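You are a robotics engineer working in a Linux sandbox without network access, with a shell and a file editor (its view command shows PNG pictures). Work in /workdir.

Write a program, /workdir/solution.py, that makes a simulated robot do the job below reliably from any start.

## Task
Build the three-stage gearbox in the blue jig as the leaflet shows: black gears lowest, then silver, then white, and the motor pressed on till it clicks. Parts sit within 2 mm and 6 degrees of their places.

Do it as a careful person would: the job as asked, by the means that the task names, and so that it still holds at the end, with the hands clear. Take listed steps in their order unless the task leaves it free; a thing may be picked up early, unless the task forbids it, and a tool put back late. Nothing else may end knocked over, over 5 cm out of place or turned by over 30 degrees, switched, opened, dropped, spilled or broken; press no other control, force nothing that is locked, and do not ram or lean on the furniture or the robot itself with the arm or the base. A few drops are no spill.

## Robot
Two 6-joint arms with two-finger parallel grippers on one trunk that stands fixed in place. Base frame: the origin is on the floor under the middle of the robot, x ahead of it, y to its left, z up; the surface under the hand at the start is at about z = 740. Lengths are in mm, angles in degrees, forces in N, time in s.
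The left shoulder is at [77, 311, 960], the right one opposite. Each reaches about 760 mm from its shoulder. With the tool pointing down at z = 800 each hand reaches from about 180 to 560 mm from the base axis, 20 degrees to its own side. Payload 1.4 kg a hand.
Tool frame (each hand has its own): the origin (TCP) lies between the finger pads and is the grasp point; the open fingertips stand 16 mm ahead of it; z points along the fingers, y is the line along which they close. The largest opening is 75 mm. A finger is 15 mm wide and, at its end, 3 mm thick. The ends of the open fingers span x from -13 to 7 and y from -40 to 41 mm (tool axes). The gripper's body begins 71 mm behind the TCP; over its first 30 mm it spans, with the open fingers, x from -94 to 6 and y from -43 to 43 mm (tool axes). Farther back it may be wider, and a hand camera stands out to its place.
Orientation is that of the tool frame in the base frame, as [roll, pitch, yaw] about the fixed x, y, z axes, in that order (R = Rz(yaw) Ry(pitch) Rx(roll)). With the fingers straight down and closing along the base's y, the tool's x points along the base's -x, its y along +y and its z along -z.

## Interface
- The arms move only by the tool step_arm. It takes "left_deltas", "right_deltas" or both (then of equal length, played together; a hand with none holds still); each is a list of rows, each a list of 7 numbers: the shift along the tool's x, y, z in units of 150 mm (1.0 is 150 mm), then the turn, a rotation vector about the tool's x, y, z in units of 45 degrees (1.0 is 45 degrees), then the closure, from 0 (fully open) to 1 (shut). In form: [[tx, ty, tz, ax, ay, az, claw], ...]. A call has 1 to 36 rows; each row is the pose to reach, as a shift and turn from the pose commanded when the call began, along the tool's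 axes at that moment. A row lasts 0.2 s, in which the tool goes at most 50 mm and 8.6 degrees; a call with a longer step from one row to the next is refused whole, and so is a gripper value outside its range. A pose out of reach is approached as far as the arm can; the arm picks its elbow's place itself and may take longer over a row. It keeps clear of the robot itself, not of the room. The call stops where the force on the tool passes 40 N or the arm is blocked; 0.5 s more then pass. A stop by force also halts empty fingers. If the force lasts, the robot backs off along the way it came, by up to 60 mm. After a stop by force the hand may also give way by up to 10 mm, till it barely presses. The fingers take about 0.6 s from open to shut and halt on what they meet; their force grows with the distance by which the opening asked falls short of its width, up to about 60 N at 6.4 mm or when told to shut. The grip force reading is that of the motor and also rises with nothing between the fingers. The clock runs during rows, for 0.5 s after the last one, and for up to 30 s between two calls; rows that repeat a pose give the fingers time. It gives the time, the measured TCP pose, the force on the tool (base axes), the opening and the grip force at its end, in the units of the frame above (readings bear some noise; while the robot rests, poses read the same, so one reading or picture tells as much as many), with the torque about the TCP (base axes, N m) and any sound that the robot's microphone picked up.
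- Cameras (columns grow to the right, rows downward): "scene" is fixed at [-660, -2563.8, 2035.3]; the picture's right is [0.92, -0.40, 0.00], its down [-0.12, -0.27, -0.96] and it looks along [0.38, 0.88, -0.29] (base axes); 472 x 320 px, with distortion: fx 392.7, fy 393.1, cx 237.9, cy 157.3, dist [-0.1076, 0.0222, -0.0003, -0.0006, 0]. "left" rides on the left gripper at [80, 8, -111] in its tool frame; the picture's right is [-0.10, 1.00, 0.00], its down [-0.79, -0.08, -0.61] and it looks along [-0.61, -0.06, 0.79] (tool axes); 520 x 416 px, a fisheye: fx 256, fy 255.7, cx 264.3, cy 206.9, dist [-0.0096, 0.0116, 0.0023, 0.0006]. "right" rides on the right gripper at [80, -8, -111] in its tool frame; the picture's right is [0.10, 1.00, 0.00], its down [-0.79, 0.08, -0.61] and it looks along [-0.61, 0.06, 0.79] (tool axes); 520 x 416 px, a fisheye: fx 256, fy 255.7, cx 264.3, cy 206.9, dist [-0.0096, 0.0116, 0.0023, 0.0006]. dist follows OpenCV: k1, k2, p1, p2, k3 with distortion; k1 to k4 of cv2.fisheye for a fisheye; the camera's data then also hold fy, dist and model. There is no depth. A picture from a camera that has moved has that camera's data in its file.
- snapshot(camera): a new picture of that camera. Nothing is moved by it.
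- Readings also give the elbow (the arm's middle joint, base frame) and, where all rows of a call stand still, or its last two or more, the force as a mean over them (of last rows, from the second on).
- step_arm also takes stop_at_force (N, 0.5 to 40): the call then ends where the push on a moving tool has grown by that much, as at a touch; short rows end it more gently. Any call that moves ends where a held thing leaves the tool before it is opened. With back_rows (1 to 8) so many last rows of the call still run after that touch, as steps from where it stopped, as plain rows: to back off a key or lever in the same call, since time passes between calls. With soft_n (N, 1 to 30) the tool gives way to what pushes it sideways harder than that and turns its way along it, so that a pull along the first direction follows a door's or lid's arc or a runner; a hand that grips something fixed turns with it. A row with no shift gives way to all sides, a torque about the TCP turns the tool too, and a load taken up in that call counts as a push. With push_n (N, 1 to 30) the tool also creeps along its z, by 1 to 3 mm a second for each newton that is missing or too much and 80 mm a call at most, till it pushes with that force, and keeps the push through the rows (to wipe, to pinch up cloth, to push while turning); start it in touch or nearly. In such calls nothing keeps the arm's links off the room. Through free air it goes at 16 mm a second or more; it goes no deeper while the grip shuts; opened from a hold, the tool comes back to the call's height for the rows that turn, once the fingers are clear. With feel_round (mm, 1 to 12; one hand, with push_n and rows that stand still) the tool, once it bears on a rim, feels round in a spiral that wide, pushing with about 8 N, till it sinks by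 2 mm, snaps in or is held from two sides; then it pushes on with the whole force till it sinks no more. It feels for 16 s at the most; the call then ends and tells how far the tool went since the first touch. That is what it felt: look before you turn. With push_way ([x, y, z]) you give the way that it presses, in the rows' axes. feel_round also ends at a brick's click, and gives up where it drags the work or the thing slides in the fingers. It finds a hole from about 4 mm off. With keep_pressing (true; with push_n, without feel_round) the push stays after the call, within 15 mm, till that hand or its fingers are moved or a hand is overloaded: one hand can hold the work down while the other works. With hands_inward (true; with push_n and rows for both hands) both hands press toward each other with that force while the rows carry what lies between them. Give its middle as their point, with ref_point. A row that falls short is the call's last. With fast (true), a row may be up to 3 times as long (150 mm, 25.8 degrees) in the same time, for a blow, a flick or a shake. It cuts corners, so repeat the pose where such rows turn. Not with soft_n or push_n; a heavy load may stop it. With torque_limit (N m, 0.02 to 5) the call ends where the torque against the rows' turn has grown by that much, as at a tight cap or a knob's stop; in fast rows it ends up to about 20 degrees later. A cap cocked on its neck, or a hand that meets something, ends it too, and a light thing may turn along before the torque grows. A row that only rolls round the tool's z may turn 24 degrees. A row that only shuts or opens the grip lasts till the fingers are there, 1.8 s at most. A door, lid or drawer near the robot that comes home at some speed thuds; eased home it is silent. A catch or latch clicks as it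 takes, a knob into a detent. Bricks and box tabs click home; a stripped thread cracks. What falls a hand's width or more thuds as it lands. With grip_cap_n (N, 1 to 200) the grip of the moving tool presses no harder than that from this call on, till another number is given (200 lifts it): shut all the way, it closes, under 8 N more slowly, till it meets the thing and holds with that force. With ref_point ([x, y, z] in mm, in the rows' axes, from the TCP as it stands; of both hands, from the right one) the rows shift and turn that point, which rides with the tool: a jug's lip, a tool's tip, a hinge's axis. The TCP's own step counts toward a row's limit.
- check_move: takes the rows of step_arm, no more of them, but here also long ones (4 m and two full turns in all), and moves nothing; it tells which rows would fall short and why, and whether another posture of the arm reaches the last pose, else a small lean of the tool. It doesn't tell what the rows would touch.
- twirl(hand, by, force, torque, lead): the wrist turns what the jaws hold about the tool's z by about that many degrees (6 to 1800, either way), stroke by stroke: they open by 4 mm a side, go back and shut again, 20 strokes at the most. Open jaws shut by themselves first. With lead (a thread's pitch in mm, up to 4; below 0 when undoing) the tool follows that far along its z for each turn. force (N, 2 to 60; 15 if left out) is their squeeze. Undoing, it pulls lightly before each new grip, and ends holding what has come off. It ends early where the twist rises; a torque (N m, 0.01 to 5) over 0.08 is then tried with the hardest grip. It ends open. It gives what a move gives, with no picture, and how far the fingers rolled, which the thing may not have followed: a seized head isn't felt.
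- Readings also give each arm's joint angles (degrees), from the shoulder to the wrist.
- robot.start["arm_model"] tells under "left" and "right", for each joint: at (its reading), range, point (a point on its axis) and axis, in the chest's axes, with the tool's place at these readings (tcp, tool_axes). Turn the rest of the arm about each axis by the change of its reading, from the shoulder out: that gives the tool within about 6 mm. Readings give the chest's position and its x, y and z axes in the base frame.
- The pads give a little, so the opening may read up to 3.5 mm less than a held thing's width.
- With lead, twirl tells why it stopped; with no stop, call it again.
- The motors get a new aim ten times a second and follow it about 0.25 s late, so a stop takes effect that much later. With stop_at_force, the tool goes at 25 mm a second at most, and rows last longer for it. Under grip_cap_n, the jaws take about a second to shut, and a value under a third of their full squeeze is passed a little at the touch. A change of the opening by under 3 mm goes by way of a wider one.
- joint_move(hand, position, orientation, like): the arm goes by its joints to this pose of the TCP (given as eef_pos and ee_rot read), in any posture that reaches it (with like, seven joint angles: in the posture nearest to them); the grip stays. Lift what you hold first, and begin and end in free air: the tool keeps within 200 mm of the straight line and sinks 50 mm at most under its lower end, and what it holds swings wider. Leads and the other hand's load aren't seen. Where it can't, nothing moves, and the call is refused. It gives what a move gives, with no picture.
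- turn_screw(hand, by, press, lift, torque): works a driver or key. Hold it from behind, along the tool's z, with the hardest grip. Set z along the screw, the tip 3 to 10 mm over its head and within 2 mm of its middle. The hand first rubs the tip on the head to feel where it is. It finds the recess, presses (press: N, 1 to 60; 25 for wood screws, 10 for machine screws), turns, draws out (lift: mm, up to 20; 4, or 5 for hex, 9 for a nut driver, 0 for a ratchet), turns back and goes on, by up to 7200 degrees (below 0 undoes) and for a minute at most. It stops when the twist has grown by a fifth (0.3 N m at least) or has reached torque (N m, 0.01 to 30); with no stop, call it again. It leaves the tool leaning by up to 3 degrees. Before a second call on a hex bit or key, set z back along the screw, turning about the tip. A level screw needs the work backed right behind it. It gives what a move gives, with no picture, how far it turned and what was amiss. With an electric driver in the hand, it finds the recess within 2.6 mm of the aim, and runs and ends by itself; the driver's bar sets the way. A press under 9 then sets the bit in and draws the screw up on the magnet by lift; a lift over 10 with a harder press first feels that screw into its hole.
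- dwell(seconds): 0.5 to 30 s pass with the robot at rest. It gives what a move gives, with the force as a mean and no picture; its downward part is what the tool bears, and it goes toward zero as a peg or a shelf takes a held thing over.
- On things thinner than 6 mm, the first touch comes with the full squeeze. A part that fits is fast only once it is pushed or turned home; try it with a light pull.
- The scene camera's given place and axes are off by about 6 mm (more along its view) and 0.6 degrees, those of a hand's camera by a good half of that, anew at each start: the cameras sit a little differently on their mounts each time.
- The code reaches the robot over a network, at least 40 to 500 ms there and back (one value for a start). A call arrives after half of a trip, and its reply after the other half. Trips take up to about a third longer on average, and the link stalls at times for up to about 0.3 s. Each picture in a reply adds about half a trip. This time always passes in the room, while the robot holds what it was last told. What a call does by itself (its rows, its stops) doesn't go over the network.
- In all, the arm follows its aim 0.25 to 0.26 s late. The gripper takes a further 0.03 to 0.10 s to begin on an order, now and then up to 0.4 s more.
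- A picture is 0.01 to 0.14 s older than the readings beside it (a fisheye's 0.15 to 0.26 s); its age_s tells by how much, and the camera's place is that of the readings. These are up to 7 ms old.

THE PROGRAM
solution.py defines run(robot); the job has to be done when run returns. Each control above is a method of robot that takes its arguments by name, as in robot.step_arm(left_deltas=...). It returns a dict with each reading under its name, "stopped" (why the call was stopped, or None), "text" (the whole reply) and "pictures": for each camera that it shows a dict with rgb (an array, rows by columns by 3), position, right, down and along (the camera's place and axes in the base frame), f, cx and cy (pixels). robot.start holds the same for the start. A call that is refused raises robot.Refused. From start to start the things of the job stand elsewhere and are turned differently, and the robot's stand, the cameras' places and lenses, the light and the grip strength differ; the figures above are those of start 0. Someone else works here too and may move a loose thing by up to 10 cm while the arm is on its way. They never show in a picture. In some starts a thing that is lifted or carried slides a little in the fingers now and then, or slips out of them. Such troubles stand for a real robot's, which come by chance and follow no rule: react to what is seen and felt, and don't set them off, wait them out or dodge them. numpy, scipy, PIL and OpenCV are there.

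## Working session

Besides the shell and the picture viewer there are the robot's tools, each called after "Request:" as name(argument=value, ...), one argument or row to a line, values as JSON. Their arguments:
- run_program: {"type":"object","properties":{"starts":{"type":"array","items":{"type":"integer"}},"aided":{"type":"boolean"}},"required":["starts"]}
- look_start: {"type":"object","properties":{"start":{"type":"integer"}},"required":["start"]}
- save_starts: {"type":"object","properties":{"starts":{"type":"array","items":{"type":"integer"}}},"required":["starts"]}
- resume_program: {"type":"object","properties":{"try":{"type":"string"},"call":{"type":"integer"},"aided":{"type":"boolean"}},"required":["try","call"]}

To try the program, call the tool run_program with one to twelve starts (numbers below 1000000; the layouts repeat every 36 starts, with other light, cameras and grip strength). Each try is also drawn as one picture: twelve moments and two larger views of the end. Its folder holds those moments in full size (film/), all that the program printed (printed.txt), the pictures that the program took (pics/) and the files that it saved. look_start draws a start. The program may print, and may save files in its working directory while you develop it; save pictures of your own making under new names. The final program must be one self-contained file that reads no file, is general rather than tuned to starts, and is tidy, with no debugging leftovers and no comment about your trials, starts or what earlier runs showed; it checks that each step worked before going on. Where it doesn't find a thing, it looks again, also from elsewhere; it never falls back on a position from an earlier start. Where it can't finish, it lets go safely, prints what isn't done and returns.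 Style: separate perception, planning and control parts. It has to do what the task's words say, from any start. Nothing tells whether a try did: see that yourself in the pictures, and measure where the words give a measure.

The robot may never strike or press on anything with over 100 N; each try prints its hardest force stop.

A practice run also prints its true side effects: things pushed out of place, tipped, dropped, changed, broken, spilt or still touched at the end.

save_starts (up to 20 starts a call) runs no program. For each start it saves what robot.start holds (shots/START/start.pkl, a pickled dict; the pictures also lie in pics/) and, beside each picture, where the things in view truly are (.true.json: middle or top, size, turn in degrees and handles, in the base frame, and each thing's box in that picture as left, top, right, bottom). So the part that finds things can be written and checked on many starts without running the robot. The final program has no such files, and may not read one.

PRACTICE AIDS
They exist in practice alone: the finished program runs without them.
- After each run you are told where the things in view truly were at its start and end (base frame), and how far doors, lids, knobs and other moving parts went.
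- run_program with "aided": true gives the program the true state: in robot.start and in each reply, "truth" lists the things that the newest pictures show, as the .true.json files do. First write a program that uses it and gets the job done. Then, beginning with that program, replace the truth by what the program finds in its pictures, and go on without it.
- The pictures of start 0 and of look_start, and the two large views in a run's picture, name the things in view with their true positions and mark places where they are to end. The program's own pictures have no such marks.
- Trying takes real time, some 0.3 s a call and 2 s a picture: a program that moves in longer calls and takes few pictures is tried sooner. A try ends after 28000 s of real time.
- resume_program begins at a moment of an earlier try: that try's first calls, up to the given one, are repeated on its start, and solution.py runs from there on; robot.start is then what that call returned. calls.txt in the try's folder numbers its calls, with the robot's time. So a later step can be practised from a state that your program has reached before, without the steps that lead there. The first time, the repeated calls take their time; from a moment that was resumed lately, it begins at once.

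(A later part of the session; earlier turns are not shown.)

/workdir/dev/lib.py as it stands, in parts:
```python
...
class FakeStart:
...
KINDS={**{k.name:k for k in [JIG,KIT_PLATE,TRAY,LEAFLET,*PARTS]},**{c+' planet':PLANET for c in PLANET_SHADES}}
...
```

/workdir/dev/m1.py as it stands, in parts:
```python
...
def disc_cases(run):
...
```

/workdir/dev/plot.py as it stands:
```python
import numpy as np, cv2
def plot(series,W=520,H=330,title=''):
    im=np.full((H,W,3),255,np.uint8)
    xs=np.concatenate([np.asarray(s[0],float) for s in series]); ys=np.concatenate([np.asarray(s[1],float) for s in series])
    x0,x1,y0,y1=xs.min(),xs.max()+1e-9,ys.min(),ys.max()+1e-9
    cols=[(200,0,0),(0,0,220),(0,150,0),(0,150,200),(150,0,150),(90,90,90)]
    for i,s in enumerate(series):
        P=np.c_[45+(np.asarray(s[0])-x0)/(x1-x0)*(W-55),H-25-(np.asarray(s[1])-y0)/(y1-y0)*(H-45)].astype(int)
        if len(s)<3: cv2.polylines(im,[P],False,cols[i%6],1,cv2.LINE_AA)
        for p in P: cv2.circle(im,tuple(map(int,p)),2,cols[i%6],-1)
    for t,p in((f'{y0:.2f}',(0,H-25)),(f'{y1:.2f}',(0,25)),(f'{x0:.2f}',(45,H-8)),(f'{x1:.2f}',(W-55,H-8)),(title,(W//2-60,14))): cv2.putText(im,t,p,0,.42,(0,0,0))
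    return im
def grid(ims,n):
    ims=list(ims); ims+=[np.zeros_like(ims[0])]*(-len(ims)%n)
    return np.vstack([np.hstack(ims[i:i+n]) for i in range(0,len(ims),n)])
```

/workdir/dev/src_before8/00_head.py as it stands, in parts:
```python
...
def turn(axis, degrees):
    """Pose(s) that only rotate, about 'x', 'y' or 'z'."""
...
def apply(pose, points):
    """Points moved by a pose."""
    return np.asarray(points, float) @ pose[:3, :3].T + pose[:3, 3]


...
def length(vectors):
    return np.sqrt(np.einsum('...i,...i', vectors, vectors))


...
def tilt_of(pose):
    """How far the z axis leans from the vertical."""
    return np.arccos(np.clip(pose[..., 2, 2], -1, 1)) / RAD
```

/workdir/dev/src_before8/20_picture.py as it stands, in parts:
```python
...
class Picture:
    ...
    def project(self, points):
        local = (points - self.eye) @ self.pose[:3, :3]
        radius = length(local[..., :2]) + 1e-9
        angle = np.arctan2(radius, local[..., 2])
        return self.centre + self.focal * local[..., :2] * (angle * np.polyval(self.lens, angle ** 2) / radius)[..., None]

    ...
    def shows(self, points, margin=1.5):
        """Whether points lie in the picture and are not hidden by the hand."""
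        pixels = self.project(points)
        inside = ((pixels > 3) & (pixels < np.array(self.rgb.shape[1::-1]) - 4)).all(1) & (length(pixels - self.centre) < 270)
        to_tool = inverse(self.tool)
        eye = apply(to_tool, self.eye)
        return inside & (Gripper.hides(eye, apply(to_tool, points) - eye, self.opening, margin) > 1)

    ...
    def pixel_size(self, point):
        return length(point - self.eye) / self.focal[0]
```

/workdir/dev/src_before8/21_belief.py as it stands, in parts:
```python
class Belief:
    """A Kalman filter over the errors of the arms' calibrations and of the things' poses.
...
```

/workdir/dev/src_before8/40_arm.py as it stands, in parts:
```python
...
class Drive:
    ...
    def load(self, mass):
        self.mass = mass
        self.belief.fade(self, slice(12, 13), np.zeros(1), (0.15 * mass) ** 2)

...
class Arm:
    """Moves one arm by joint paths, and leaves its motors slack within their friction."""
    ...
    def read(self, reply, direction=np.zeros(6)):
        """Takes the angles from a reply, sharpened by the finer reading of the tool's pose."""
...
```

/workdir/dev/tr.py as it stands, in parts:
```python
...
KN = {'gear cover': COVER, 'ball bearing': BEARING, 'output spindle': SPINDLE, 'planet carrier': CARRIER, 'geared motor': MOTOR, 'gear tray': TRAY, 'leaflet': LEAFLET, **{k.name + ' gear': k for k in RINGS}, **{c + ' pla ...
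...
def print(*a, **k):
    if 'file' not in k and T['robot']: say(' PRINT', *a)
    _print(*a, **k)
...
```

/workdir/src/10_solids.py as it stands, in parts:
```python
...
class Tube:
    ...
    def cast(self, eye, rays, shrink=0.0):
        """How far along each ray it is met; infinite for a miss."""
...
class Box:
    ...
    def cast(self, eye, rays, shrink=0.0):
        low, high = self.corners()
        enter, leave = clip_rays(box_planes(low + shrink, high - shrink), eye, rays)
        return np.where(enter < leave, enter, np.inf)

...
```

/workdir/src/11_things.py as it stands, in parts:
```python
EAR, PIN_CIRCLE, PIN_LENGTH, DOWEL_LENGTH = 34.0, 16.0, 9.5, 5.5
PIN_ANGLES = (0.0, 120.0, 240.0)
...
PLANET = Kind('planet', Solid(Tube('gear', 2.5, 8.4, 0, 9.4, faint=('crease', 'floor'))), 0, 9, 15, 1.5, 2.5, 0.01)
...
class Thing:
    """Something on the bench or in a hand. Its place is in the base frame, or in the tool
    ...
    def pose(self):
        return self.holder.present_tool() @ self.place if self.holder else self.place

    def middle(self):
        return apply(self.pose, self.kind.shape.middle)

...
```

View /workdir/view/a.png

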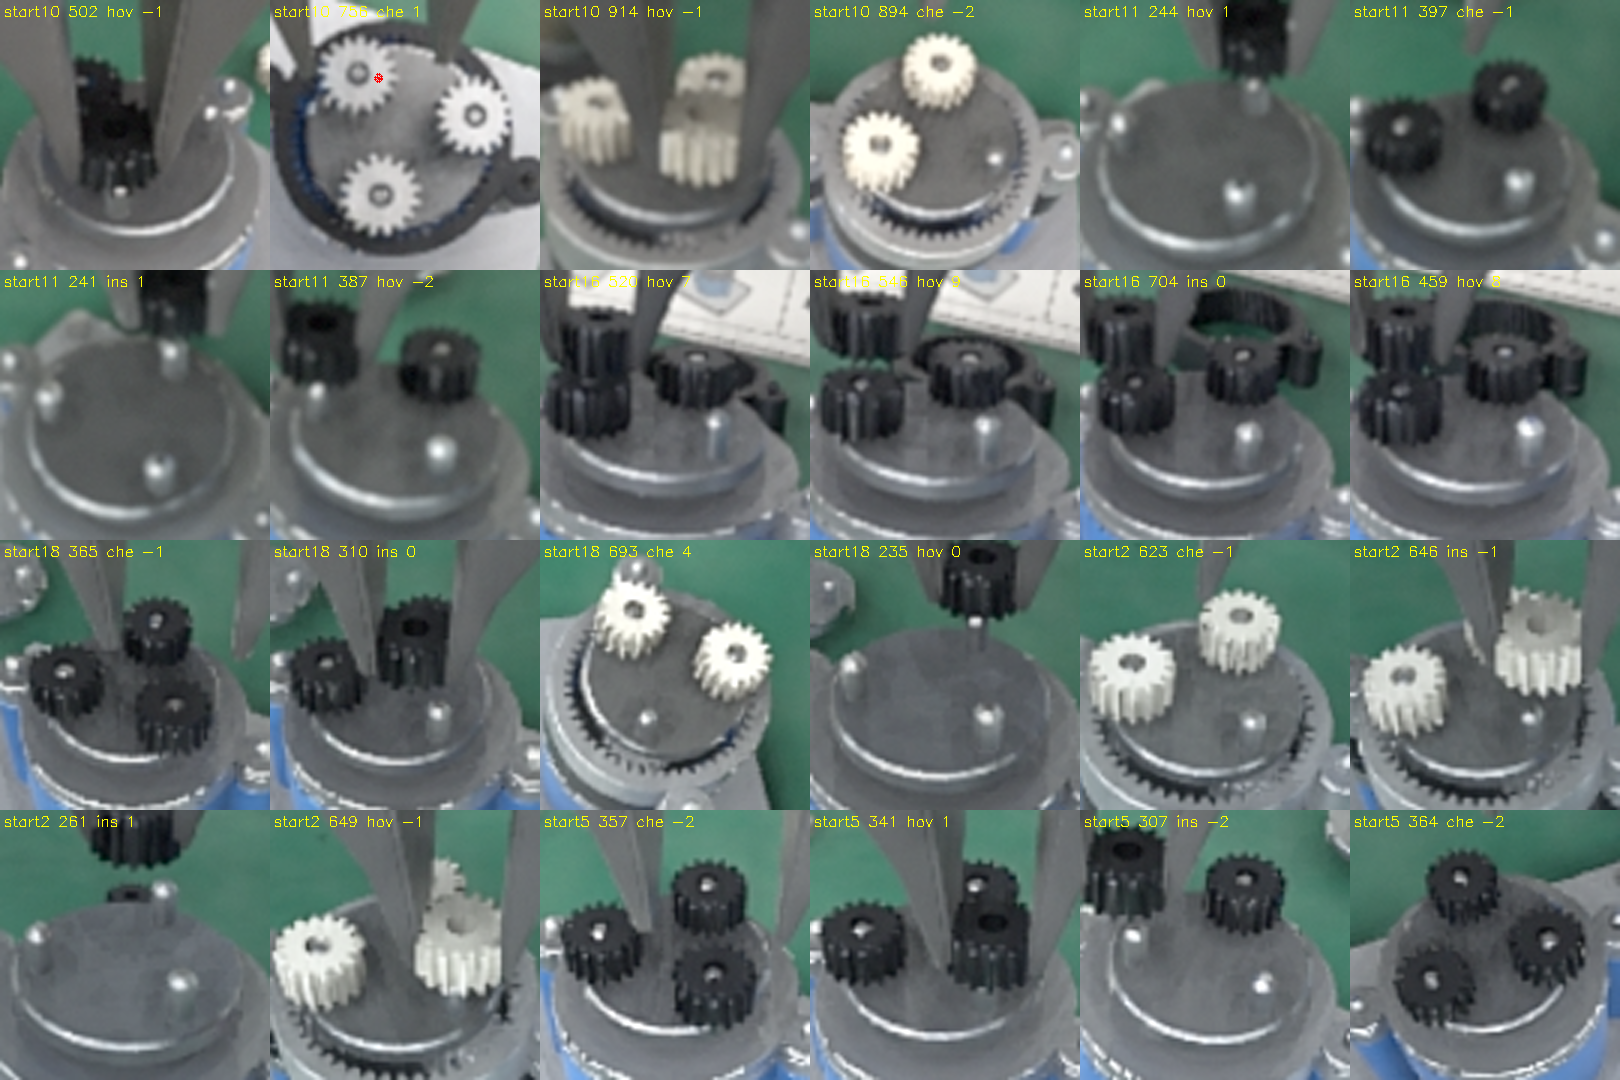

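```bash
cd /workdir/runs; awk '$1>=196 && $1<=346' 026_start16/trace.txt | grep -v "settle\|see .* jig\|see .* cover" | cut -c1-150
```

```text
 196     dip 9.8 -> 6.8 [ 0.37 -0.24 -7.4  -0.86 -0.96  0.52] lack 0.03
 198     press 5 [ 3.05 -0.84  0.13 -1.31 -1.75  0.61] False
 201     grip 23.0 -> 23.6 0N [485.42  52.93 820.15]
 204      see check_seat spindle 0.59/3  [475.4  49.3 751.9] yaw -0.5 tilt 1.5 TRUE ou [475.0, 50.0] z753 yaw 151 tilt 0
 204    SEAT planet 0.66/5 [-1.88  1.07  0.9  -0.28 -1.63  0.02] [492.7  48.6 802.5] yaw -0.5 tilt 1.5 TRUE bl [491.0, 50.0] z804 yaw 75 tilt 0
 204 == STEP 5 black planet 2 clock 272 cpu 25 ['planet']
 204   plan planet -1.03 [380.1  16.  740. ] yaw 0.0 tilt 0.0 left pitch 15 cost 1.9  
 207      see inspect planet 0.58/0  [377.6  18.  740. ] yaw 0.0 tilt 0.0 TRUE bl [377.0, 18.0] z740 yaw 121 tilt 0
 207   plan planet -1.15 [377.6  18.  740. ] yaw 0.0 tilt 0.0 left pitch 15 cost 0.9  
 210      see pick planet 0.58/9  [377.1  17.6 740. ] yaw 0.1 tilt 0.0 TRUE bl [377.0, 18.0] z740 yaw 121 tilt 0
 213     dip 15.1 -> 13.5 [374.14  18.44 755.51] lack 0.03
 214     dip 7.0 -> 0.4 [374.2   18.48 755.1 ] lack 0.03
 214     floor -1.7
 215     grip 8.5 -> 13.3 35N [374.26  18.5  756.22]
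 215     take planet tips -0.3
 219      see insert spindle 0.52/7  [475.2  49.2 751.9] yaw -0.4 tilt 1.6 TRUE ou [475.0, 50.0] z753 yaw 151 tilt 0
 219      see insert planet 0.43/3 BAD [469.9  68.  825.4] yaw 120.0 tilt 1.7 TRUE bl [469.0, 69.0] z826 yaw 131 tilt 2
 219      see insert planet 0.41/2 BAD [469.9  68.  825.4] yaw 120.0 tilt 1.7 TRUE bl [469.0, 69.0] z826 yaw 131 tilt 2
 219  PRINT The black planet 2 is tried again: it is not seen in the hand.
 219  RECOVER {'regrip': False} True
 220     grip 8.5 -> 13.3 35N [467.19  69.67 842.  ]
 224      see insert spindle 0.48/3  [475.2  49.  751.9] yaw -0.3 tilt 1.6 TRUE ou [475.0, 50.0] z753 yaw 151 tilt 0
 224      see insert planet 0.36/3 BAD [467.6  63.5 823.9] yaw 119.6 tilt 1.6 TRUE bl [467.0, 64.0] z824 yaw 131 tilt 2
 224      see insert planet 0.35/3 BAD [467.6  63.5 823.9] yaw 119.6 tilt 1.6 TRUE bl [467.0, 64.0] z824 yaw 131 tilt 2
 224  PRINT The black planet 2 is tried again: it is not seen in the hand.
 224  RECOVER {'regrip': True} True
 225     grip 8.5 -> 13.3 35N [464.91  65.29 840.51]
 229      see set_down planet 0.58/1  [340.4 119.2 762.9] yaw 119.3 tilt 9.9 TRUE bl [340.0, 122.0] z764 yaw 131 tilt 0
 231     dip 11.8 -> 6.5 [332.06 123.01 757.19] lack 0.03
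 232     grip 29.0 -> 28.2 0N [332.06 123.01 757.19]
 233   plan planet -1.15 [338.1 119.2 740. ] yaw 120.0 tilt 0.0 left pitch 15 cost 0.9  
 236      see inspect planet 0.56/1  [338.4 119.7 740. ] yaw 0.0 tilt 0.0 TRUE bl [337.0, 122.0] z740 yaw 132 tilt 0
 236   plan planet -1.05 [338.4 119.7 740. ] yaw 0.0 tilt 0.0 left pitch 15 cost 0.9  
 239      see pick planet 0.50/2  [338.6 119.9 740. ] yaw 0.2 tilt 0.1 TRUE bl [337.0, 122.0] z740 yaw 132 tilt 0
 241     dip 12.7 -> 10.1 [336.78 121.05 756.53] lack 0.03
 242     dip 7.0 -> 0.1 [336.36 119.88 756.4 ] lack 0.03
 242     floor -0.4
 243     grip 8.5 -> 13.7 34N [336.4  119.86 756.67]
 243     take planet tips 0.0
 247      see insert spindle 0.59/1  [475.2  49.1 751.8] yaw -0.3 tilt 1.6 TRUE ou [475.0, 50.0] z753 yaw 151 tilt 0
 247      see insert planet 0.38/2 BAD [468.7  61.8 825.4] yaw 119.5 tilt 1.5 TRUE bl [468.0, 63.0] z826 yaw 131 tilt 1
 247      see insert planet 0.42/1 BAD [468.7  61.8 825.4] yaw 119.5 tilt 1.5 TRUE bl [468.0, 63.0] z826 yaw 131 tilt 1
 247  PRINT The black planet 2 is tried again: it is not seen in the hand.
 247  RECOVER {'regrip': False} True
 248     grip 8.5 -> 13.7 34N [467.3   62.69 842.37]
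 252      see insert spindle 0.55/4  [475.1  49.  751.8] yaw -0.3 tilt 1.6 TRUE ou [475.0, 50.0] z753 yaw 151 tilt 0
 252      see insert planet 0.37/3 BAD [467.4  62.6 824.5] yaw 119.6 tilt 1.8 TRUE bl [467.0, 63.0] z825 yaw 131 tilt 2
 252      see insert planet 0.34/3 BAD [467.4  62.6 824.5] yaw 119.6 tilt 1.8 TRUE bl [467.0, 63.0] z825 yaw 131 tilt 2
 252  PRINT The black planet 2 is tried again: it is not seen in the hand.
 252  RECOVER {'regrip': True} True
 253     grip 8.5 -> 13.7 34N [466.09  63.43 841.45]
 257      see set_down planet 0.61/1  [379.  119.6 763.4] yaw 119.1 tilt 9.7 TRUE bl [377.0, 121.0] z765 yaw 131 tilt 0
 259     dip 9.9 -> 5.2 [373.57 122.87 757.27] lack 0.03
 260     grip 29.0 -> 28.5 0N [373.57 122.87 757.27]
 261   plan planet -1.05 [378.3 119.9 740. ] yaw 120.0 tilt 0.0 left pitch 15 cost 0.9  
 264      see inspect planet 0.53/0  [376.8 120.2 740. ] yaw 0.0 tilt 0.0 TRUE bl [377.0, 122.0] z740 yaw 132 tilt 0
 264   plan planet -1.05 [376.8 120.2 740. ] yaw 0.0 tilt 0.0 left pitch 15 cost 0.9  
 267      see pick planet 0.54/0  [376.8 120.2 740. ] yaw 0.1 tilt 0.0 TRUE bl [377.0, 122.0] z740 yaw 132 tilt 0
 269     dip 13.2 -> 10.4 [374.57 120.51 756.71] lack 0.03
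 270     dip 7.0 -> 0.3 [374.3  120.36 756.43] lack 0.03
 270     floor -0.4
 271     grip 8.5 -> 13.5 34N [374.34 120.35 756.65]
 271     take planet tips -0.2
 275      see insert spindle 0.63/1  [475.2  48.9 751.8] yaw -0.4 tilt 1.6 TRUE ou [475.0, 50.0] z753 yaw 151 tilt 0
 275      see insert planet 0.45/3 BAD [468.9  62.6 824.3] yaw 119.7 tilt 1.8 TRUE bl [469.0, 63.0] z825 yaw 132 tilt 2
 275      see insert planet 0.49/2  [469.7  62.2 823.6] yaw 119.4 tilt 4.5 TRUE bl [469.0, 63.0] z825 yaw 132 tilt 2
 275    hover 9.5 [0. 0.] q [-31.  45.  59.  61.   1.  -2.]
 279      see hover spindle 0.62/2  [475.1  48.9 751.8] yaw -0.4 tilt 1.6 TRUE ou [475.0, 50.0] z753 yaw 151 tilt 0
 279      see hover planet 0.34/1 BAD [468.6  61.9 814.2] yaw 119.8 tilt 1.5 TRUE bl [468.0, 63.0] z815 yaw 132 tilt 1
 279      see hover planet 0.53/7  [468.8  62.  820.7] yaw 119.4 tilt 7.7 TRUE bl [468.0, 63.0] z815 yaw 132 tilt 1
 286     dip 10.7 -> 0.5 [ -1.84   1.44 -14.75  -3.26  -4.87   0.81] lack 0.03
 288     press 5 [ -2.67  -0.03 -15.01  -3.25  -4.86   0.67] False
 289    hover 9.5 [0. 0.] q [-30.  42.  65.  54.   1.  -2.]
 294      see hover spindle 0.59/3  [475.1  48.8 751.8] yaw 0.6 tilt 1.6 TRUE ou [476.0, 50.0] z753 yaw 149 tilt 0
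 294      see hover planet 0.42/4 BAD [468.8  62.5 816.1] yaw 118.9 tilt 1.5 TRUE bl [468.0, 64.0] z810 yaw 132 tilt 8
 294      see hover planet 0.56/3  [468.7  62.6 817.3] yaw 116.7 tilt 7.6 TRUE bl [468.0, 64.0] z810 yaw 132 tilt 8
 301     dip 9.7 -> 6.5 [ 1.04 -1.19 -7.74 -3.77 -5.41  2.56] lack 0.03
 303     press 5 [ 1.4  -1.67 -6.93 -3.86 -5.58  2.51] False
 304     dip 5.9 -> 0.3 [ 1.51 -1.51 -6.68 -3.86 -5.6   2.52] lack 0.03
 305     dip 5.6 -> -0.1 [ 1.53 -1.32 -6.76 -3.86 -5.58  2.57] lack 0.03
 309     dip 6.6 -> -0.1 [-0.01 -1.   -7.69 -3.95 -5.09  3.45] lack 0.03
 310     dip 6.6 -> 0.1 [ 0.   -0.92 -7.6  -3.95 -5.09  3.46] lack 0.03
 311     grip 23.0 -> 22.1 0N [464.18  65.12 819.84]
 314      see check_seat spindle 0.50/2  [475.   48.9 751.8] yaw 1.3 tilt 1.7 TRUE ou [475.0, 49.0] z753 yaw 160 tilt 0
 314    SEAT planet 0.46/51 [-3.03 -1.87 -1.1  -0.05 -2.97  0.14] [468.1  62.  803.2] yaw 121.3 tilt 1.7 TRUE bl [465.0, 61.0] z804 yaw 141 tilt 0
 318    SEAT planet 0.47/51 [-3.34 -1.95 -0.89 -0.16 -2.93  0.16] [468.2  62.  803.2] yaw 121.2 tilt 1.7 TRUE bl [465.0, 61.0] z804 yaw 141 tilt 0
 321    SEAT planet 0.40/inf [-2.59 -0.16  1.87 -0.53 -4.06  0.14] [468.1  62.  803.2] yaw 121.2 tilt 1.7 TRUE bl [465.0, 61.0] z804 yaw 141 tilt 0
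 321  PRINT The black planet 2 is tried again: it has not gone home.
 321  RECOVER {'regrip': False} False
 322     grip 23.0 -> 22.1 0N [459.62  54.47 868.7 ]
 323   plan planet -1.05 [464.8  60.1 802.3] yaw 121.4 tilt 1.5 left pitch 16 cost 0.9  
 326      see inspect planet 0.43/17 BAD [464.8  60.1 802.3] yaw 121.4 tilt 1.5 TRUE bl [465.0, 61.0] z804 yaw 141 tilt 0
 335   GONE planet [464.73  60.02 807.02] TRUE bl [465.0, 61.0] z804 yaw 141 tilt 0
 335   plan planet -0.92 [ 535.3 -290.8  740. ] yaw 0.0 tilt 0.0 right pitch 29 cost 4.9  
 339      see inspect planet 0.72/1  [ 532.2 -294.3  740. ] yaw -0.0 tilt 0.0 TRUE bl [534.0, -294.0] z740 yaw 179 tilt 0
 339   plan planet -0.83 [ 532.2 -294.3  740. ] yaw -0.0 tilt 0.0 right pitch 29 cost 3.6  
 342      see pick planet 0.87/13  [ 532.9 -293.1  739.9] yaw 0.4 tilt 0.1 TRUE bl [534.0, -294.0] z740 yaw 179 tilt 0
 344     dip 15.3 -> 13.0 [ 528.18 -294.55  755.72] lack 0.15
 345     dip 7.0 -> 0.3 [ 528.08 -295.35  755.39] lack 0.15
 345     floor -1.1
 346     grip 8.5 -> 13.4 36N [ 528.25 -295.41  756.19]
 346     take planet tips -0.0
```

```bash
cd /workdir/dev; cat > m2.py <<'EOF'
from m1 import *
def spots(p,d):
    level=np.log(np.float32(p.rgb).mean(2)+15); s=1.0/p.pixel_size(d.middle())
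    return cv2.GaussianBlur(level,(0,0),0.8*s)-cv2.GaussianBlur(level,(0,0),2.0*s)
rows=[]
for run in sys.argv[1:]:
    for n,b,p,d,err in disc_cases(run):
        S=spots(p,d); T=d.pose@turn('z',err); h=d.kind.shape.height
        heads=apply(T,np.c_[turn('z',PIN_ANGLES)[:,:2,0]*PIN_CIRCLE,[h-.5]*3]); seen=p.shows(heads,2.5)
        for t in b.things:
            if t.holder: seen&=p.cast(t,heads-p.eye,-1.5)[0]>1
        for k in np.flatnonzero(seen):
            on=[t for t in b.things if t.kind is PLANET and t.fitted and length(t.middle()+(0,0,4)-heads[k])<6]
            c=p.project(heads[k]); s=p.pixel_size(heads[k]); g=np.mgrid[-2.5:2.51:.1,-2.5:2.51:.1].reshape(2,-1).T
            v=cv2.remap(S,np.float32(c+g/s)[None],None,cv2.INTER_CUBIC)[0]; i=v.argmax()
            rows.append((run,int((d.pose[2,3]+h-805)//15) if on else -1,*g[i],v[i]))
for st in (-1,0,1,2):
    a=np.array([r[2:] for r in rows if r[1]==st]); print(st,len(a),'x',np.percentile(a[:,0],[5,25,50,75,95]),'y',np.percentile(a[:,1],[5,25,50,75,95]),'v',np.percentile(a[:,2],[5,25,50,75,95]))
for run in sys.argv[1:]:
    a=np.array([r[2:] for r in rows if r[1]==-1 and r[0]==run])
    if len(a): print(run,len(a),np.median(a,0),a.std(0))
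EOF
python3 m2.py 026_start{10,11,16,17,18,2,5} 
```

```text
-1 248 x [-1.36  0.6   1.    1.4   2.06] y [-2.3  -1.5  -0.7  -0.1   0.76] v [0.35 0.46 0.51 0.54 0.62]
0 137 x [-1.1   0.    0.4   0.9   2.02] y [-1.3  0.   0.7  1.3  1.6] v [0.32 0.41 0.53 0.61 0.77]
1 39 x [-0.04  0.4   1.    2.5   2.5 ] y [-2.5  -2.5  -0.8   0.    0.12] v [0.09 0.11 0.14 0.17 0.23]
2 56 x [-2.5  -2.5  -2.5   0.53  2.5 ] y [-2.5  -1.72  2.5   2.5   2.5 ] v [0.11 0.13 0.15 0.17 0.2 ]
026_start10 25 [ 0.7  -0.2   0.48] [0.28 0.59 0.08]
026_start11 19 [ 1.6  -1.8   0.47] [0.56 0.51 0.05]
026_start16 77 [ 1.1 -0.4  0.5] [1.14 0.96 0.08]
026_start17 24 [-1.1  -2.    0.52] [1.36 0.74 0.09]
026_start18 40 [ 1.15 -1.1   0.52] [0.51 0.71 0.05]
026_start2 41 [ 1.   -0.9   0.53] [0.48 0.74 0.07]
026_start5 22 [ 0.8  -0.3   0.52] [0.24 0.41 0.05]
```

```bash
cd /workdir/runs; grep -h "STOP" 026_start*/trace.txt | cut -c1-330 | head -20; awk '$1>=766 && $1<=800' 026_start2/trace.txt | grep -v "see .* jig\|see .* cover\|see .*carrier" | cut -c1-190
```

```text
 587   STOP [ 40.53  34.09  88.44  39.94  -5.61 -18.67] an, tilt: [-18.1, 61.1]
 785   STOP [-44.56  51.84  41.6   54.07  -6.39 -11.99]  | 
 788   STOP [-44.6   61.14   5.39  75.95  -6.29 -11.98]  | 
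 773   STOP [ 22.41  50.02  43.42  68.87  -7.7  -16.71] d in row 2 (right hand): the held thing left the tool; the commanded pose is now the measured one | 
 766      see insert white ring 0.73/17 
 766      see insert motor 0.78/0  [467.7 -99.5 858.1] yaw 89.0 tilt 3.5 TRUE ge [469.0, -102.0] z857 yaw 90 tilt 3
 766    hover 7 [0. 0.] q [-45.  51.  37.  59.  -5. -13.]
 770      settle 0.67 in 3 [ 1.7  -0.16  1.1  -0.23 -0.55  0.17] [ 0.67 -0.23  0.43 -0.39 -0.22  0.17]
 772      see hover white ring 0.69/3 
 772      see hover motor 0.72/0  [475.3 -97.2 844.8] yaw 89.4 tilt 1.8 TRUE ge [475.0, -99.0] z845 yaw 90 tilt 2
 777      settle 0.37 in 5 [-0.14 -1.28  0.63 -0.35 -0.23  0.06] [-0.39 -0.01 -0.23 -0.06 -0.14  0.09]
 778     dip 9.2 -> 6.2 [ 0.21 -0.07 -4.95 -0.32 -0.28  0.17] lack 0.22
 780     press 5 [ 0.08 -0.36 -1.93 -0.53 -0.5   0.14] False
 782     press 6 [ 0.66  0.8  -1.99 -0.47 -0.43  0.26] False
 783   HEARD snap
 784     press 12 [-0.9   0.49 -1.67 -0.53 -0.29  0.1 ] True
 785   STOP [-44.56  51.84  41.6   54.07  -6.39 -11.99]  | 
 785  PRINT The motor is tried again: a move fell short.
 785  RECOVER {'regrip': False} False
 786     grip 46.0 -> 46.2 0N [471.37 -95.72 880.18]
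 787   plan motor -0.32 [475.4 -98.4 836.1] yaw 89.3 tilt 2.3 right pitch 13 cost 1.1  
 788   STOP [-44.6   61.14   5.39  75.95  -6.29 -11.98]  | 
 788  PRINT The motor is tried again: a move fell short.
 788  RECOVER {'regrip': False} False
 789     grip 52.0 -> 51.5 0N [ 193.27 -590.01  975.19]
 789   plan motor -0.32 [475.4 -98.4 836.1] yaw 89.3 tilt 2.3 right pitch 13 cost 1.1  
 793      see inspect motor 0.78/3  [ 473.2 -100.1  837.6] yaw 88.3 tilt 0.6 TRUE ge [474.0, -100.0] z836 yaw 91 tilt 0
 793   plan motor -0.32 [ 473.2 -100.1  837.6] yaw 88.3 tilt 0.6 right pitch 14 cost 0.1  
 794      settle 1.24 in 0 [-0.7  -0.98  0.65 -0.09 -0.14  0.22] [-0.7  -0.98  0.65 -0.09 -0.14  0.22]
 796      see pick motor 0.59/17  [472.3 -99.6 837.6] yaw 87.9 tilt 0.7 TRUE ge [474.0, -100.0] z836 yaw 91 tilt 0
 797      settle 0.85 in 1 [-2.75  0.07 -1.51 -0.41  0.16 -0.08] [-0.44 -0.88 -1.13 -0.64 -0.37 -0.22]
 798     dip 9.1 -> 9.5  lack -0.04
 799     grip 31.5 -> 36.9 49N [471.3  -99.49 882.09]
 799     take motor tips 27.7
```

```bash
cd /workdir/dev; python3 - <<'EOF'
import pickle,re
st,log,notes=pickle.load(open('/workdir/runs/026_start2/rec.pkl','rb'))
import numpy as np
np.set_printoptions(precision=2,suppress=True,linewidth=200)
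for i in (782,783,784,785,787):
    l=log[i]; t=l[2]['text']; print(i+1,l[0],np.array(l[1].get('right_deltas'))[-1], l[2]['right_joint angles'], l[2]['right_force'],l[2]['stopped']); print('   ',[x for x in t.split('\n') if 'reach' in x or 'short' in x])
EOF
sed -n 1,3p ../runs/026_start2/calls.txt; grep -c . ../runs/026_start2/calls.txt
```

```text
1 5.5 s step_arm
2 8.0 s step_arm
3 9.2 s dwell
1264Traceback (most recent call last):
  File "<stdin>", line 6, in <module>
IndexError: too many indices for array: array is 0-dimensional, but 1 were indexed
```

```bash
cd /workdir/dev; python3 - <<'EOF'
import pickle,re
st,log,notes=pickle.load(open('/workdir/runs/026_start2/rec.pkl','rb'))
import numpy as np
np.set_printoptions(precision=2,suppress=True,linewidth=200)
for i in (781,782,783,784,785,786,787):
    l=log[i]; t=l[2]['text']; print(i+1,l[0],np.array(l[1].get('right_deltas',[[0]]))[-1], l[2]['right_joint angles'], l[2]['right_force'],l[2]['stopped']); print('   ',[x[:330] for x in t.split('\n') if 'reach' in x or 'short' in x])
EOF
```

```text
782 step_arm [0] [-65.0, 22.4, 0.0, 77.6, 80.4, 90.2, 0.1] [-0.8, 0.6, 0.0] None
    []
783 step_arm [0] [-65.0, 22.4, 0.0, 77.6, 80.4, 90.2, 0.1] [-0.7, 0.5, 0.0] None
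    []
784 step_arm [0] [-65.0, 22.4, 0.0, 77.6, 80.4, 90.2, 0.1] [0.0, 1.0, 0.1] None
    []
785 step_arm [0] [-65.0, 22.4, 0.0, 77.6, 80.4, 90.2, 0.1] [0.1, -0.3, -0.1] None
    ["left hand out of reach, approached as far as the arm can: row 1 (row 1: the arm can't take that pose from this posture; short by 0.0 mm and 3.0 degrees)"]
786 step_arm [0] [-65.0, 22.4, 0.0, 77.6, 80.4, 90.2, 0.1] [-0.1, 0.2, 0.3] None
    []
787 step_arm [0] [-65.0, 22.4, 0.0, 77.6, 80.4, 90.2, 0.1] [0.5, 1.2, -0.2] None
    []
788 step_arm [0] [-65.0, 22.4, 0.0, 77.6, 80.4, 90.2, 0.1] [-0.2, 0.4, -0.2] None
    ["left hand out of reach, approached as far as the arm can: row 1 (row 1: the arm can't take that pose from this posture; short by 14.0 mm and 1.0 degrees)"]
```

```bash
cd /workdir/dev; python3 - <<'EOF'
import pickle,re
st,log,notes=pickle.load(open('/workdir/runs/026_start2/rec.pkl','rb'))
import numpy as np
np.set_printoptions(precision=2,suppress=True,linewidth=200)
for i in (776,777,778,779,780,781,782,783,784,785,786,787):
    l=log[i]; t=l[2]['text']; d=np.array(l[1].get('left_deltas',[[0]*7])); print(i+1,len(d),d[-1]*[150,150,150,45,45,45,1], l[2]['left_joint angles'], l[2]['left_force'],l[2]['left_eef_pos'],l[2]['left_ee_rot'])
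print(st['arm_model']['left']['range'])
EOF
```

```text
777 3 [ 0.49 -0.39 -0.29  0.19  0.16 -0.09  0.58] [44.5, 50.4, 0.0, 56.0, 40.2, 96.1, 12.1] [-0.2, 1.9, -3.7] [474.2, -94.5, 891.9] [-178.1, 33.8, 150.0]
778 7 [ 7.72  1.33  8.64 -0.24  1.14  0.08  0.58] [44.5, 51.2, 0.0, 55.9, 40.3, 96.2, 12.0] [-10.0, 9.2, -5.6] [473.1, -94.3, 885.3] [-178.4, 33.1, 149.8]
779 6 [40.11  5.13 21.92 -1.3   6.77  0.94  0.58] [44.5, 51.8, 0.0, 55.6, 40.6, 96.2, 12.0] [-6.6, 7.2, 2.6] [472.6, -93.6, 881.3] [-178.6, 32.6, 149.7]
780 2 [-37.31  -4.29 -27.2    1.21  -6.64  -0.8    0.58] [44.5, 51.6, 0.0, 55.6, 40.4, 96.2, 12.0] [1.8, -1.3, -1.2] [473.5, -94.3, 882.8] [-178.4, 32.9, 149.8]
781 6 [47.98  6.66 27.34 -1.47  7.99  0.93  0.58] [44.6, 51.8, 0.0, 55.7, 40.4, 96.2, 12.0] [-1.5, 0.7, 4.2] [472.9, -94.0, 880.8] [-178.6, 32.7, 149.6]
782 2 [-43.99  -5.38 -33.32   1.48  -8.1   -0.9    0.58] [44.6, 51.6, 0.0, 55.6, 40.2, 96.2, 12.0] [5.5, -6.3, -0.8] [472.8, -95.3, 882.9] [-178.4, 33.0, 149.7]
783 6 [88.54 12.27 39.64 -2.66 14.95  1.81  0.58] [44.7, 52.0, 0.0, 55.6, 40.5, 96.3, 11.9] [-7.1, 6.5, 8.5] [471.9, -94.4, 878.8] [-178.8, 32.5, 149.4]
784 3 [-74.24  -8.19 -59.96   2.56 -14.7   -1.6    0.58] [44.5, 51.8, 0.0, 55.3, 40.3, 96.4, 12.0] [-6.3, 5.7, -3.3] [474.6, -94.8, 882.5] [-178.6, 33.1, 149.8]
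785 2 [-0.   -0.   -0.    0.   -0.    0.    0.39] [44.6, 51.8, 0.0, 55.4, 40.3, 96.4, 12.0] [0.0, -0.5, -0.5] [474.2, -94.7, 882.1] [-178.6, 33.0, 149.7]
786 2 [-0.   -0.   -0.   -0.   -0.    0.    0.39] [44.6, 51.8, 0.0, 55.4, 40.3, 96.4, 12.0] [0.2, 0.1, 0.1] [474.2, -94.7, 882.1] [-178.6, 33.0, 149.7]
787 9 [-19.05   0.18 -29.26  -0.01   0.04   0.     0.39] [44.6, 57.8, 0.0, 32.7, 57.1, 96.4, 12.0] [-1.3, 1.7, -0.6] [480.6, -101.6, 932.2] [-178.7, 32.9, 149.6]
788 32 [ 461.91  450.94 -376.13  -28.7    23.76  -92.67    0.39] [44.6, 61.1, 0.0, 19.2, 62.2, 96.3, 12.0] [-4.7, 5.2, 0.9] [489.9, -111.2, 971.0] [-177.0, 37.8, 150.5]
[[-148.0, 173.0], [-88.0, 118.0], [0.0, 0.0], [2.0, 175.0], [-88.0, 88.0], [2.0, 178.0], [-118.0, 118.0]]
```

```bash
cd /workdir/runs; grep -h "plan " 02[56]_start*/trace.txt | grep -o "plan [a-z]* .*pitch [0-9]*" | awk '{print $2, $NF}' | sort | uniq -c | awk '$3>=36{printf "%s:%s(%s) ",$2,$3,$1}'; echo; n=$(grep -n "met something" 026_start5/trace.txt | head -1 | cut -d: -f1); sed -n "$((n-14)),$((n+42))p" 026_start5/trace.txt | cut -c1-170
```

```text
bearing:36(2) carrier:36(4) carrier:37(2) cover:36(8) cover:37(2) cover:47(2) cover:53(1) motor:37(2) motor:42(12) planet:36(15) planet:41(1) planet:42(2) planet:47(6) planet:51(16) planet:57(12) silver:36(2) silver:37(2) silver:66(1) spindle:36(1) spindle:42(4) spindle:51(5) spindle:52(1) white:36(1) 
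 581     grip 23.0 -> 22.3 0N [513.86 -89.23 836.28]
 584      see check_seat jig 0.95/5 
 584      see check_seat black ring 0.75/1 
 584      see check_seat carrier 0.81/3  [ 523.2 -101.4  804.5] yaw 2.4 tilt 0.2 TRUE pl [526.0, -99.0] z805 yaw 30 tilt 0
 584    SEAT planet 0.72/6 [-1.97 -1.38  3.68  0.18 -1.79  0.06] [514.6 -87.9 819. ] yaw 122.4 tilt 0.2 TRUE si [517.0, -85.0] z819 yaw -167 tilt 0
 584 == STEP 11 silver planet 3 clock 1107 cpu 65 []
 584   plan planet 0.38 [ 763.9 -326.   740. ] yaw 0.0 tilt 0.0 right pitch 51 cost 22.0 RELAY [380.  80. 740.] yaw 50.0 tilt 0.0 
 588      see inspect planet 0.82/2  [ 765.2 -323.9  740. ] yaw 0.1 tilt 0.1 TRUE si [768.0, -326.0] z740 yaw -167 tilt 0
 588   plan planet 0.29 [ 765.2 -323.9  740. ] yaw 0.1 tilt 0.1 right pitch 51 cost 23.8 RELAY [380.  80. 740.] yaw 50.0 tilt 0.0 
 589      settle 2.18 in 0 [ 1.99  1.79  3.5  -0.   -0.6   0.12] [ 1.99  1.79  3.5  -0.   -0.6   0.12]
 591      see pick planet 0.82/3  [ 765.2 -324.3  739.9] yaw -0.2 tilt 0.1 TRUE si [768.0, -326.0] z740 yaw -167 tilt 0
 593      settle 0.54 in 2 [ 2.23  0.9   2.34  0.07 -0.57 -0.22] [ 1.28 -0.23  2.9  -0.37 -0.15 -0.87]
 594     dip 11.1 -> 4.0 [ 758.63 -325.41  758.23] lack -0.11
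 595     dip 7.0 -> -4.2 [ 760.71 -325.62  762.45] lack -0.11
 595  PRINT The silver planet 3 is tried again: the fingers have met something.
 595  RECOVER {'regrip': False} False
 596     grip 29.0 -> 28.7 0N [ 760.71 -325.62  762.45]
 601   plan planet 0.28 [ 764.2 -325.9  740. ] yaw 0.0 tilt 0.0 right pitch 51 cost 22.5 RELAY [380.  80. 740.] yaw 50.0 tilt 0.0 
 604      see inspect planet 0.89/0  [ 765.8 -327.2  740. ] yaw 0.0 tilt 0.0 TRUE si [768.0, -326.0] z740 yaw -167 tilt 0
 604   plan planet 0.29 [ 765.8 -327.2  740. ] yaw 0.0 tilt 0.0 right pitch 51 cost 25.2 RELAY [380.  80. 740.] yaw 50.0 tilt 0.0 
 605      settle 1.26 in 0 [ 2.68 -0.38 11.65 -0.01 -0.86  0.07] [ 2.68 -0.38 11.65 -0.01 -0.86  0.07]
 607      see pick planet 0.69/1  [ 766.3 -327.   740. ] yaw -0.1 tilt 0.0 TRUE si [768.0, -326.0] z740 yaw -167 tilt 0
 608      settle 0.44 in 0 [-1.05  0.24 -3.77  0.04  0.19 -0.11] [-1.05  0.24 -3.77  0.04  0.19 -0.11]
 609     dip 17.8 -> 5.0 [ 762.12 -327.96  763.95] lack -0.11
 610     dip 7.0 -> 0.8 [ 761.74 -328.13  763.12] lack -0.11
 610  PRINT The silver planet 3 is tried again: the fingers have met something.
 610  RECOVER {'regrip': False} False
 611     grip 29.0 -> 28.7 0N [ 761.74 -328.13  763.12]
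 616   plan planet 0.28 [ 764.  -325.8  740. ] yaw 0.0 tilt 0.0 right pitch 51 cost 22.2 RELAY [380.  80. 740.] yaw 50.0 tilt 0.0 
 620      see inspect planet 0.86/2  [ 768.5 -327.2  740.1] yaw 0.1 tilt 0.0 TRUE si [768.0, -326.0] z740 yaw -167 tilt 0
 620   plan planet 0.26 [ 768.5 -327.2  740.1] yaw 0.1 tilt 0.0 right pitch 57 cost 104.2  RAKE
 622     grip 0.0 -> 0.1 46N [ 766.37 -330.11  798.  ]
 623      settle 0.43 in 0 [-0.92  0.29 -2.66 -0.01  0.04  0.05] [-0.92  0.29 -2.66 -0.01  0.04  0.05]
 624     dip 20.5 -> 14.9 [ 767.49 -329.93  759.81] lack -0.11
 627     grip 75.0 -> 75.1 0N [ 726.48 -327.79  806.45]
 630   plan planet 0.28 [ 759.5 -324.9  740. ] yaw 0.0 tilt 0.0 right pitch 51 cost 17.9 RELAY [380.  80. 740.] yaw 50.0 tilt 0.0 
 633      see inspect planet 0.88/0  [ 758.6 -326.5  740. ] yaw -0.0 tilt 0.0 TRUE si [763.0, -325.0] z740 yaw -158 tilt 0
 633   plan planet 0.33 [ 758.6 -326.5  740. ] yaw -0.0 tilt 0.0 right pitch 51 cost 16.7 RELAY [380.  80. 740.] yaw 50.0 tilt 0.0 
 634      settle 1.42 in 0 [-3.4  -0.31 -9.99 -0.06  0.84 -0.09] [-3.4  -0.31 -9.99 -0.06  0.84 -0.09]
 636      see pick planet 0.75/5  [ 758.9 -327.   739.9] yaw -0.1 tilt 0.0 TRUE si [763.0, -325.0] z740 yaw -158 tilt 0
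 638      settle 0.67 in 1 [-2.45 -0.84 -6.27 -0.1   0.69 -0.12] [-1.07 -0.31 -4.53  0.64  0.3  -0.75]
 639     dip 18.4 -> 13.4 [ 750.44 -326.49  756.06] lack -0.11
 640     dip 7.0 -> 1.9 [ 750.44 -326.49  754.15] lack -0.11
 641     dip 7.0 -> 0.1 [ 750.35 -326.23  754.02] lack -0.11
 641     floor -0.2
 642     grip 8.5 -> 13.5 38N [ 750.41 -326.23  754.19]
 642     take planet tips 2.7
 646      see set_down planet 0.77/3  [379.   78.2 764.7] yaw 49.5 tilt 3.7 TRUE si [379.0, 83.0] z764 yaw -108 tilt 1
 647      settle 0.79 in 0 [ 2.91  2.46  1.64  0.56 -0.45 -0.09] [ 2.91  2.46  1.64  0.56 -0.45 -0.09]
 648     dip 8.4 -> 3.2 [371.94  71.67 755.07] lack -0.11
 649     grip 29.0 -> 28.6 0N [371.94  71.67 755.07]
 650   plan planet 0.33 [377.5  78.6 740. ] yaw 50.0 tilt 0.0 right pitch 15 cost 1.0  
 653      see inspect planet 0.71/0  [377.7  81.3 740. ] yaw 0.0 tilt 0.0 TRUE si [378.0, 83.0] z740 yaw -107 tilt 0
 653   plan planet 0.37 [377.7  81.3 740. ] yaw 0.0 tilt 0.0 right pitch 15 cost 1.0  
 654      settle 1.89 in 0 [-1.9   0.65 -2.1  -0.1   0.1   0.03] [-1.9   0.65 -2.1  -0.1   0.1   0.03]
 656      see pick planet 0.69/1  [377.7  81.3 740. ] yaw 0.0 tilt 0.1 TRUE si [378.0, 83.0] z740 yaw -107 tilt 0
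 659      settle 0.81 in 3 [-1.63  0.99 -2.76 -0.03  0.07  0.07] [-0.28 -0.14 -2.31 -0.63 -0.68  1.18]
```

```bash
cd /workdir/dev; python3 - <<'EOF'
from lib import *
st,log,notes=pickle.load(open('/workdir/runs/026_start5/rec.pkl','rb'))
a=Arm(FakeStart(st),'right',Belief())
for i in list(range(587,595))+list(range(603,610))+list(range(621,627))+list(range(632,642)):
    l=log[i]
    if l[0]!='step_arm': continue
    a.read(l[2]); d=np.array(l[1].get('right_deltas',[[0]*7])); print(i+1,len(d),(d[-1]*[150,150,150,45,45,45,1])[:6].round(1), a.q.round(1), l[2]['right_force'],'reach' in l[2]['text'])
EOF
```

```text
589 11 [23.4  2.3 22.2 -0.1 -0.8 -0.2] [-3.4 83.5 15.3 26.9 -4.6 -1.2] [8.1, -1.0, -1.1] False
592 3 [ 1.4 -1.2  0.7  0.1  0.   1. ] [-3.5 83.8 16.2 25.9 -4.7 -0.1] [5.4, -0.2, -2.6] False
593 3 [-1.3  0.2 -0.6 -0.6 -0.3 -1.1] [-3.6 83.2 16.2 25.9 -5.5 -1.4] [10.0, -0.6, -1.7] False
594 7 [12.9  0.   4.2 -0.2  1.2  0.1] [-3.6 84.6 14.1 26.8 -5.5 -1.4] [6.0, 0.2, 0.0] False
595 7 [-0.9 -1.1  1.1  0.1 -0.1  0. ] [-3.6 84.5 13.7 26.8 -5.5 -1.4] [-13.3, 1.9, 3.8] False
605 9 [23.3 -2.6 22.1  0.  -0.8 -0.1] [-3.6 85.  13.9 27.  -4.7 -1.3] [13.4, -0.6, -3.5] False
608 7 [ 0.   0.3  0.9  0.1 -0.1  0.1] [-3.6 84.2 12.9 27.7 -4.8 -1.3] [2.0, 0.1, 0.0] False
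609 7 [12.1 -0.3  4.2 -0.1  1.1  0. ] [-3.7 85.5 11.3 28.1 -4.8 -1.3] [-7.3, 1.1, 1.4] False
610 7 [-6.3 -0.7 -0.6  0.1 -0.8 -0. ] [-3.6 85.  12.5 27.2 -4.7 -1.3] [-14.9, 0.9, 2.2] False
622 2 [-0. -0.  0.  0.  0.  0.] [-5.6 76.1 26.8 17.7 -4.8 29.1] [11.3, -0.1, -2.4] False
623 9 [ 22.7 -14.6  18.2  -0.4  -0.7  -0.1] [-5.6 79.9 25.6 13.5 -4.8 29.1] [4.8, -1.3, 0.4] False
624 7 [13.8 -8.3  4.3  0.8  1.3  0.2] [-5.7 81.  25.9 13.3 -4.8 29.1] [-11.3, 1.3, 2.1] False
625 16 [ 22.5 -11.4 -36.3  -0.3  -0.4  -0.1] [-5.9 68.3 54.3 -3.6 -5.1 28.9] [3.7, -1.3, 0.0] False
626 10 [-42.9  26.4 -24.1  -0.6  -0.9  -0.1] [-5.8 62.  55.   2.1 -5.1 28.9] [-4.9, 0.2, -1.6] False
627 2 [ 0.  0. -0. -0. -0.  0.] [-5.8 62.  55.   2.1 -5.1 28.9] [-0.3, -0.1, -1.0] False
634 11 [25.3 -3.  20.3  0.  -0.8 -0.1] [-3.6 78.4 23.7 22.1 -4.9 -1.3] [-10.4, 1.1, 1.5] False
637 7 [ 0.8 -1.   1.1  0.1  0.   0.1] [-3.6 79.  23.5 21.9 -4.9 -1.2] [-12.6, 0.4, 1.0] False
638 3 [-0.   0.5 -0.2 -0.2  0.  -0.8] [-3.6 79.1 23.5 22.3 -4.9 -2.2] [-16.0, 0.8, 1.6] False
639 7 [12.1  0.3  4.2 -0.1  1.1 -0.1] [-3.6 80.3 23.4 22.4 -4.9 -2.2] [-13.7, 0.7, 1.4] False
640 7 [ 2.3  0.1  0.8 -0.   0.2  0. ] [-3.6 80.7 22.9 22.6 -4.9 -2.2] [5.8, -0.2, -0.4] False
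641 7 [ 1.5 -0.   1.1 -0.   0.1  0. ] [-3.6 80.6 23.1 22.5 -4.9 -2.2] [-4.0, 0.7, 0.6] False
642 2 [ 0.  0. -0.  0. -0.  0.] [-3.6 80.4 23.  22.4 -5.  -2.2] [-15.7, 1.6, 2.6] False
```

```bash
cd /workdir/dev; cat > m3.py <<'EOF'
from i1 import *
for run in sys.argv[1:]:
    st,log,notes=pickle.load(open(f'/workdir/runs/{run}/rec.pkl','rb')); s=''
    for n in notes:
        if not isinstance(n,dict) or n['tag'] not in('insert','set_down'): continue
        H=[k for k in n['known'] if k[2]]; T=log[n['call']][2].get('truth') or []
        if not H: continue
        kind=KINDS[H[0][0]]; t=Thing(kind,H[0][1]); U=[u for u in T if KN.get(u['name']) is kind]
        if not U: continue
        u=min(U,key=lambda u:length(t.middle()-u['centre'])); dz=u['foot_top_z'][0]-apply(t.pose,kind.shape.rims)[:,2].min()
        if abs(dz)>2.6 or abs(u['tilt']-tilt_of(t.pose))>3.5: s+=' | %d %s dz %.0f tilt %.0f/%.0f'%(n['call']+1,kind.name,dz,u['tilt'],tilt_of(t.pose))
    print(run,s)
EOF
python3 m3.py 026_start{0,10,11,13,14,16,17,18,2,22,5,9} | cut -c1-420; grep -c "left the tool" ../runs/02[56]_start*/trace.txt | grep -v ":0"
```

```text
026_start0  | 158 cover dz -4 tilt 6/0 | 199 cover dz -5 tilt 6/0 | 242 cover dz -4 tilt 6/0 | 271 cover dz -4 tilt 6/0 | 348 cover dz -4 tilt 6/0 | 404 cover dz -4 tilt 7/0 | 444 cover dz -4 tilt 6/0
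026_start10  | 120 cover dz -4 tilt 5/0 | 162 cover dz -4 tilt 5/0 | 203 cover dz -4 tilt 6/0 | 244 cover dz -4 tilt 5/0 | 278 cover dz -4 tilt 5/0 | 317 cover dz -4 tilt 5/0 | 355 cover dz -3 tilt 3/0 | 645 carrier dz 2 tilt 4/0
026_start11  | 249 planet dz 2 tilt 7/0
026_start13  | 175 cover dz -3 tilt 3/0 | 242 cover dz -3 tilt 4/0 | 275 cover dz -3 tilt 4/0 | 377 cover dz -2 tilt 4/0 | 409 cover dz -3 tilt 4/0
026_start14  | 190 cover dz -6 tilt 6/0 | 225 cover dz -5 tilt 5/0 | 340 cover dz -5 tilt 5/0 | 383 cover dz -5 tilt 5/0 | 420 cover dz -6 tilt 5/0
026_start16  | 496 planet dz 4 tilt 3/0
026_start17  | 92 cover dz -23 tilt 59/62 | 228 cover dz -4 tilt 6/0 | 263 cover dz -4 tilt 6/0 | 300 cover dz -4 tilt 6/0
026_start18  | 346 planet dz -2 tilt 6/1
026_start2  | 682 planet dz -1 tilt 5/1
026_start22  | 88 cover dz -3 tilt 0/0 | 132 cover dz -3 tilt 7/0 | 166 cover dz -3 tilt 7/0 | 200 cover dz -3 tilt 7/0 | 237 cover dz -4 tilt 7/0 | 304 cover dz -3 tilt 7/0 | 340 cover dz -3 tilt 7/0 | 375 cover dz -3 tilt 7/0 | 414 cover dz -3 tilt 7/0
026_start5  | 376 black ring dz -5 tilt 1/1 | 419 carrier dz 3 tilt 1/0
026_start9  | 132 cover dz -6 tilt 5/0 | 170 cover dz -5 tilt 6/0 | 207 cover dz -5 tilt 6/0 | 399 cover dz -5 tilt 5/1
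../runs/025_start0/trace.txt:2
../runs/025_start3/trace.txt:2
../runs/026_start18/trace.txt:2
../runs/026_start5/trace.txt:2
```

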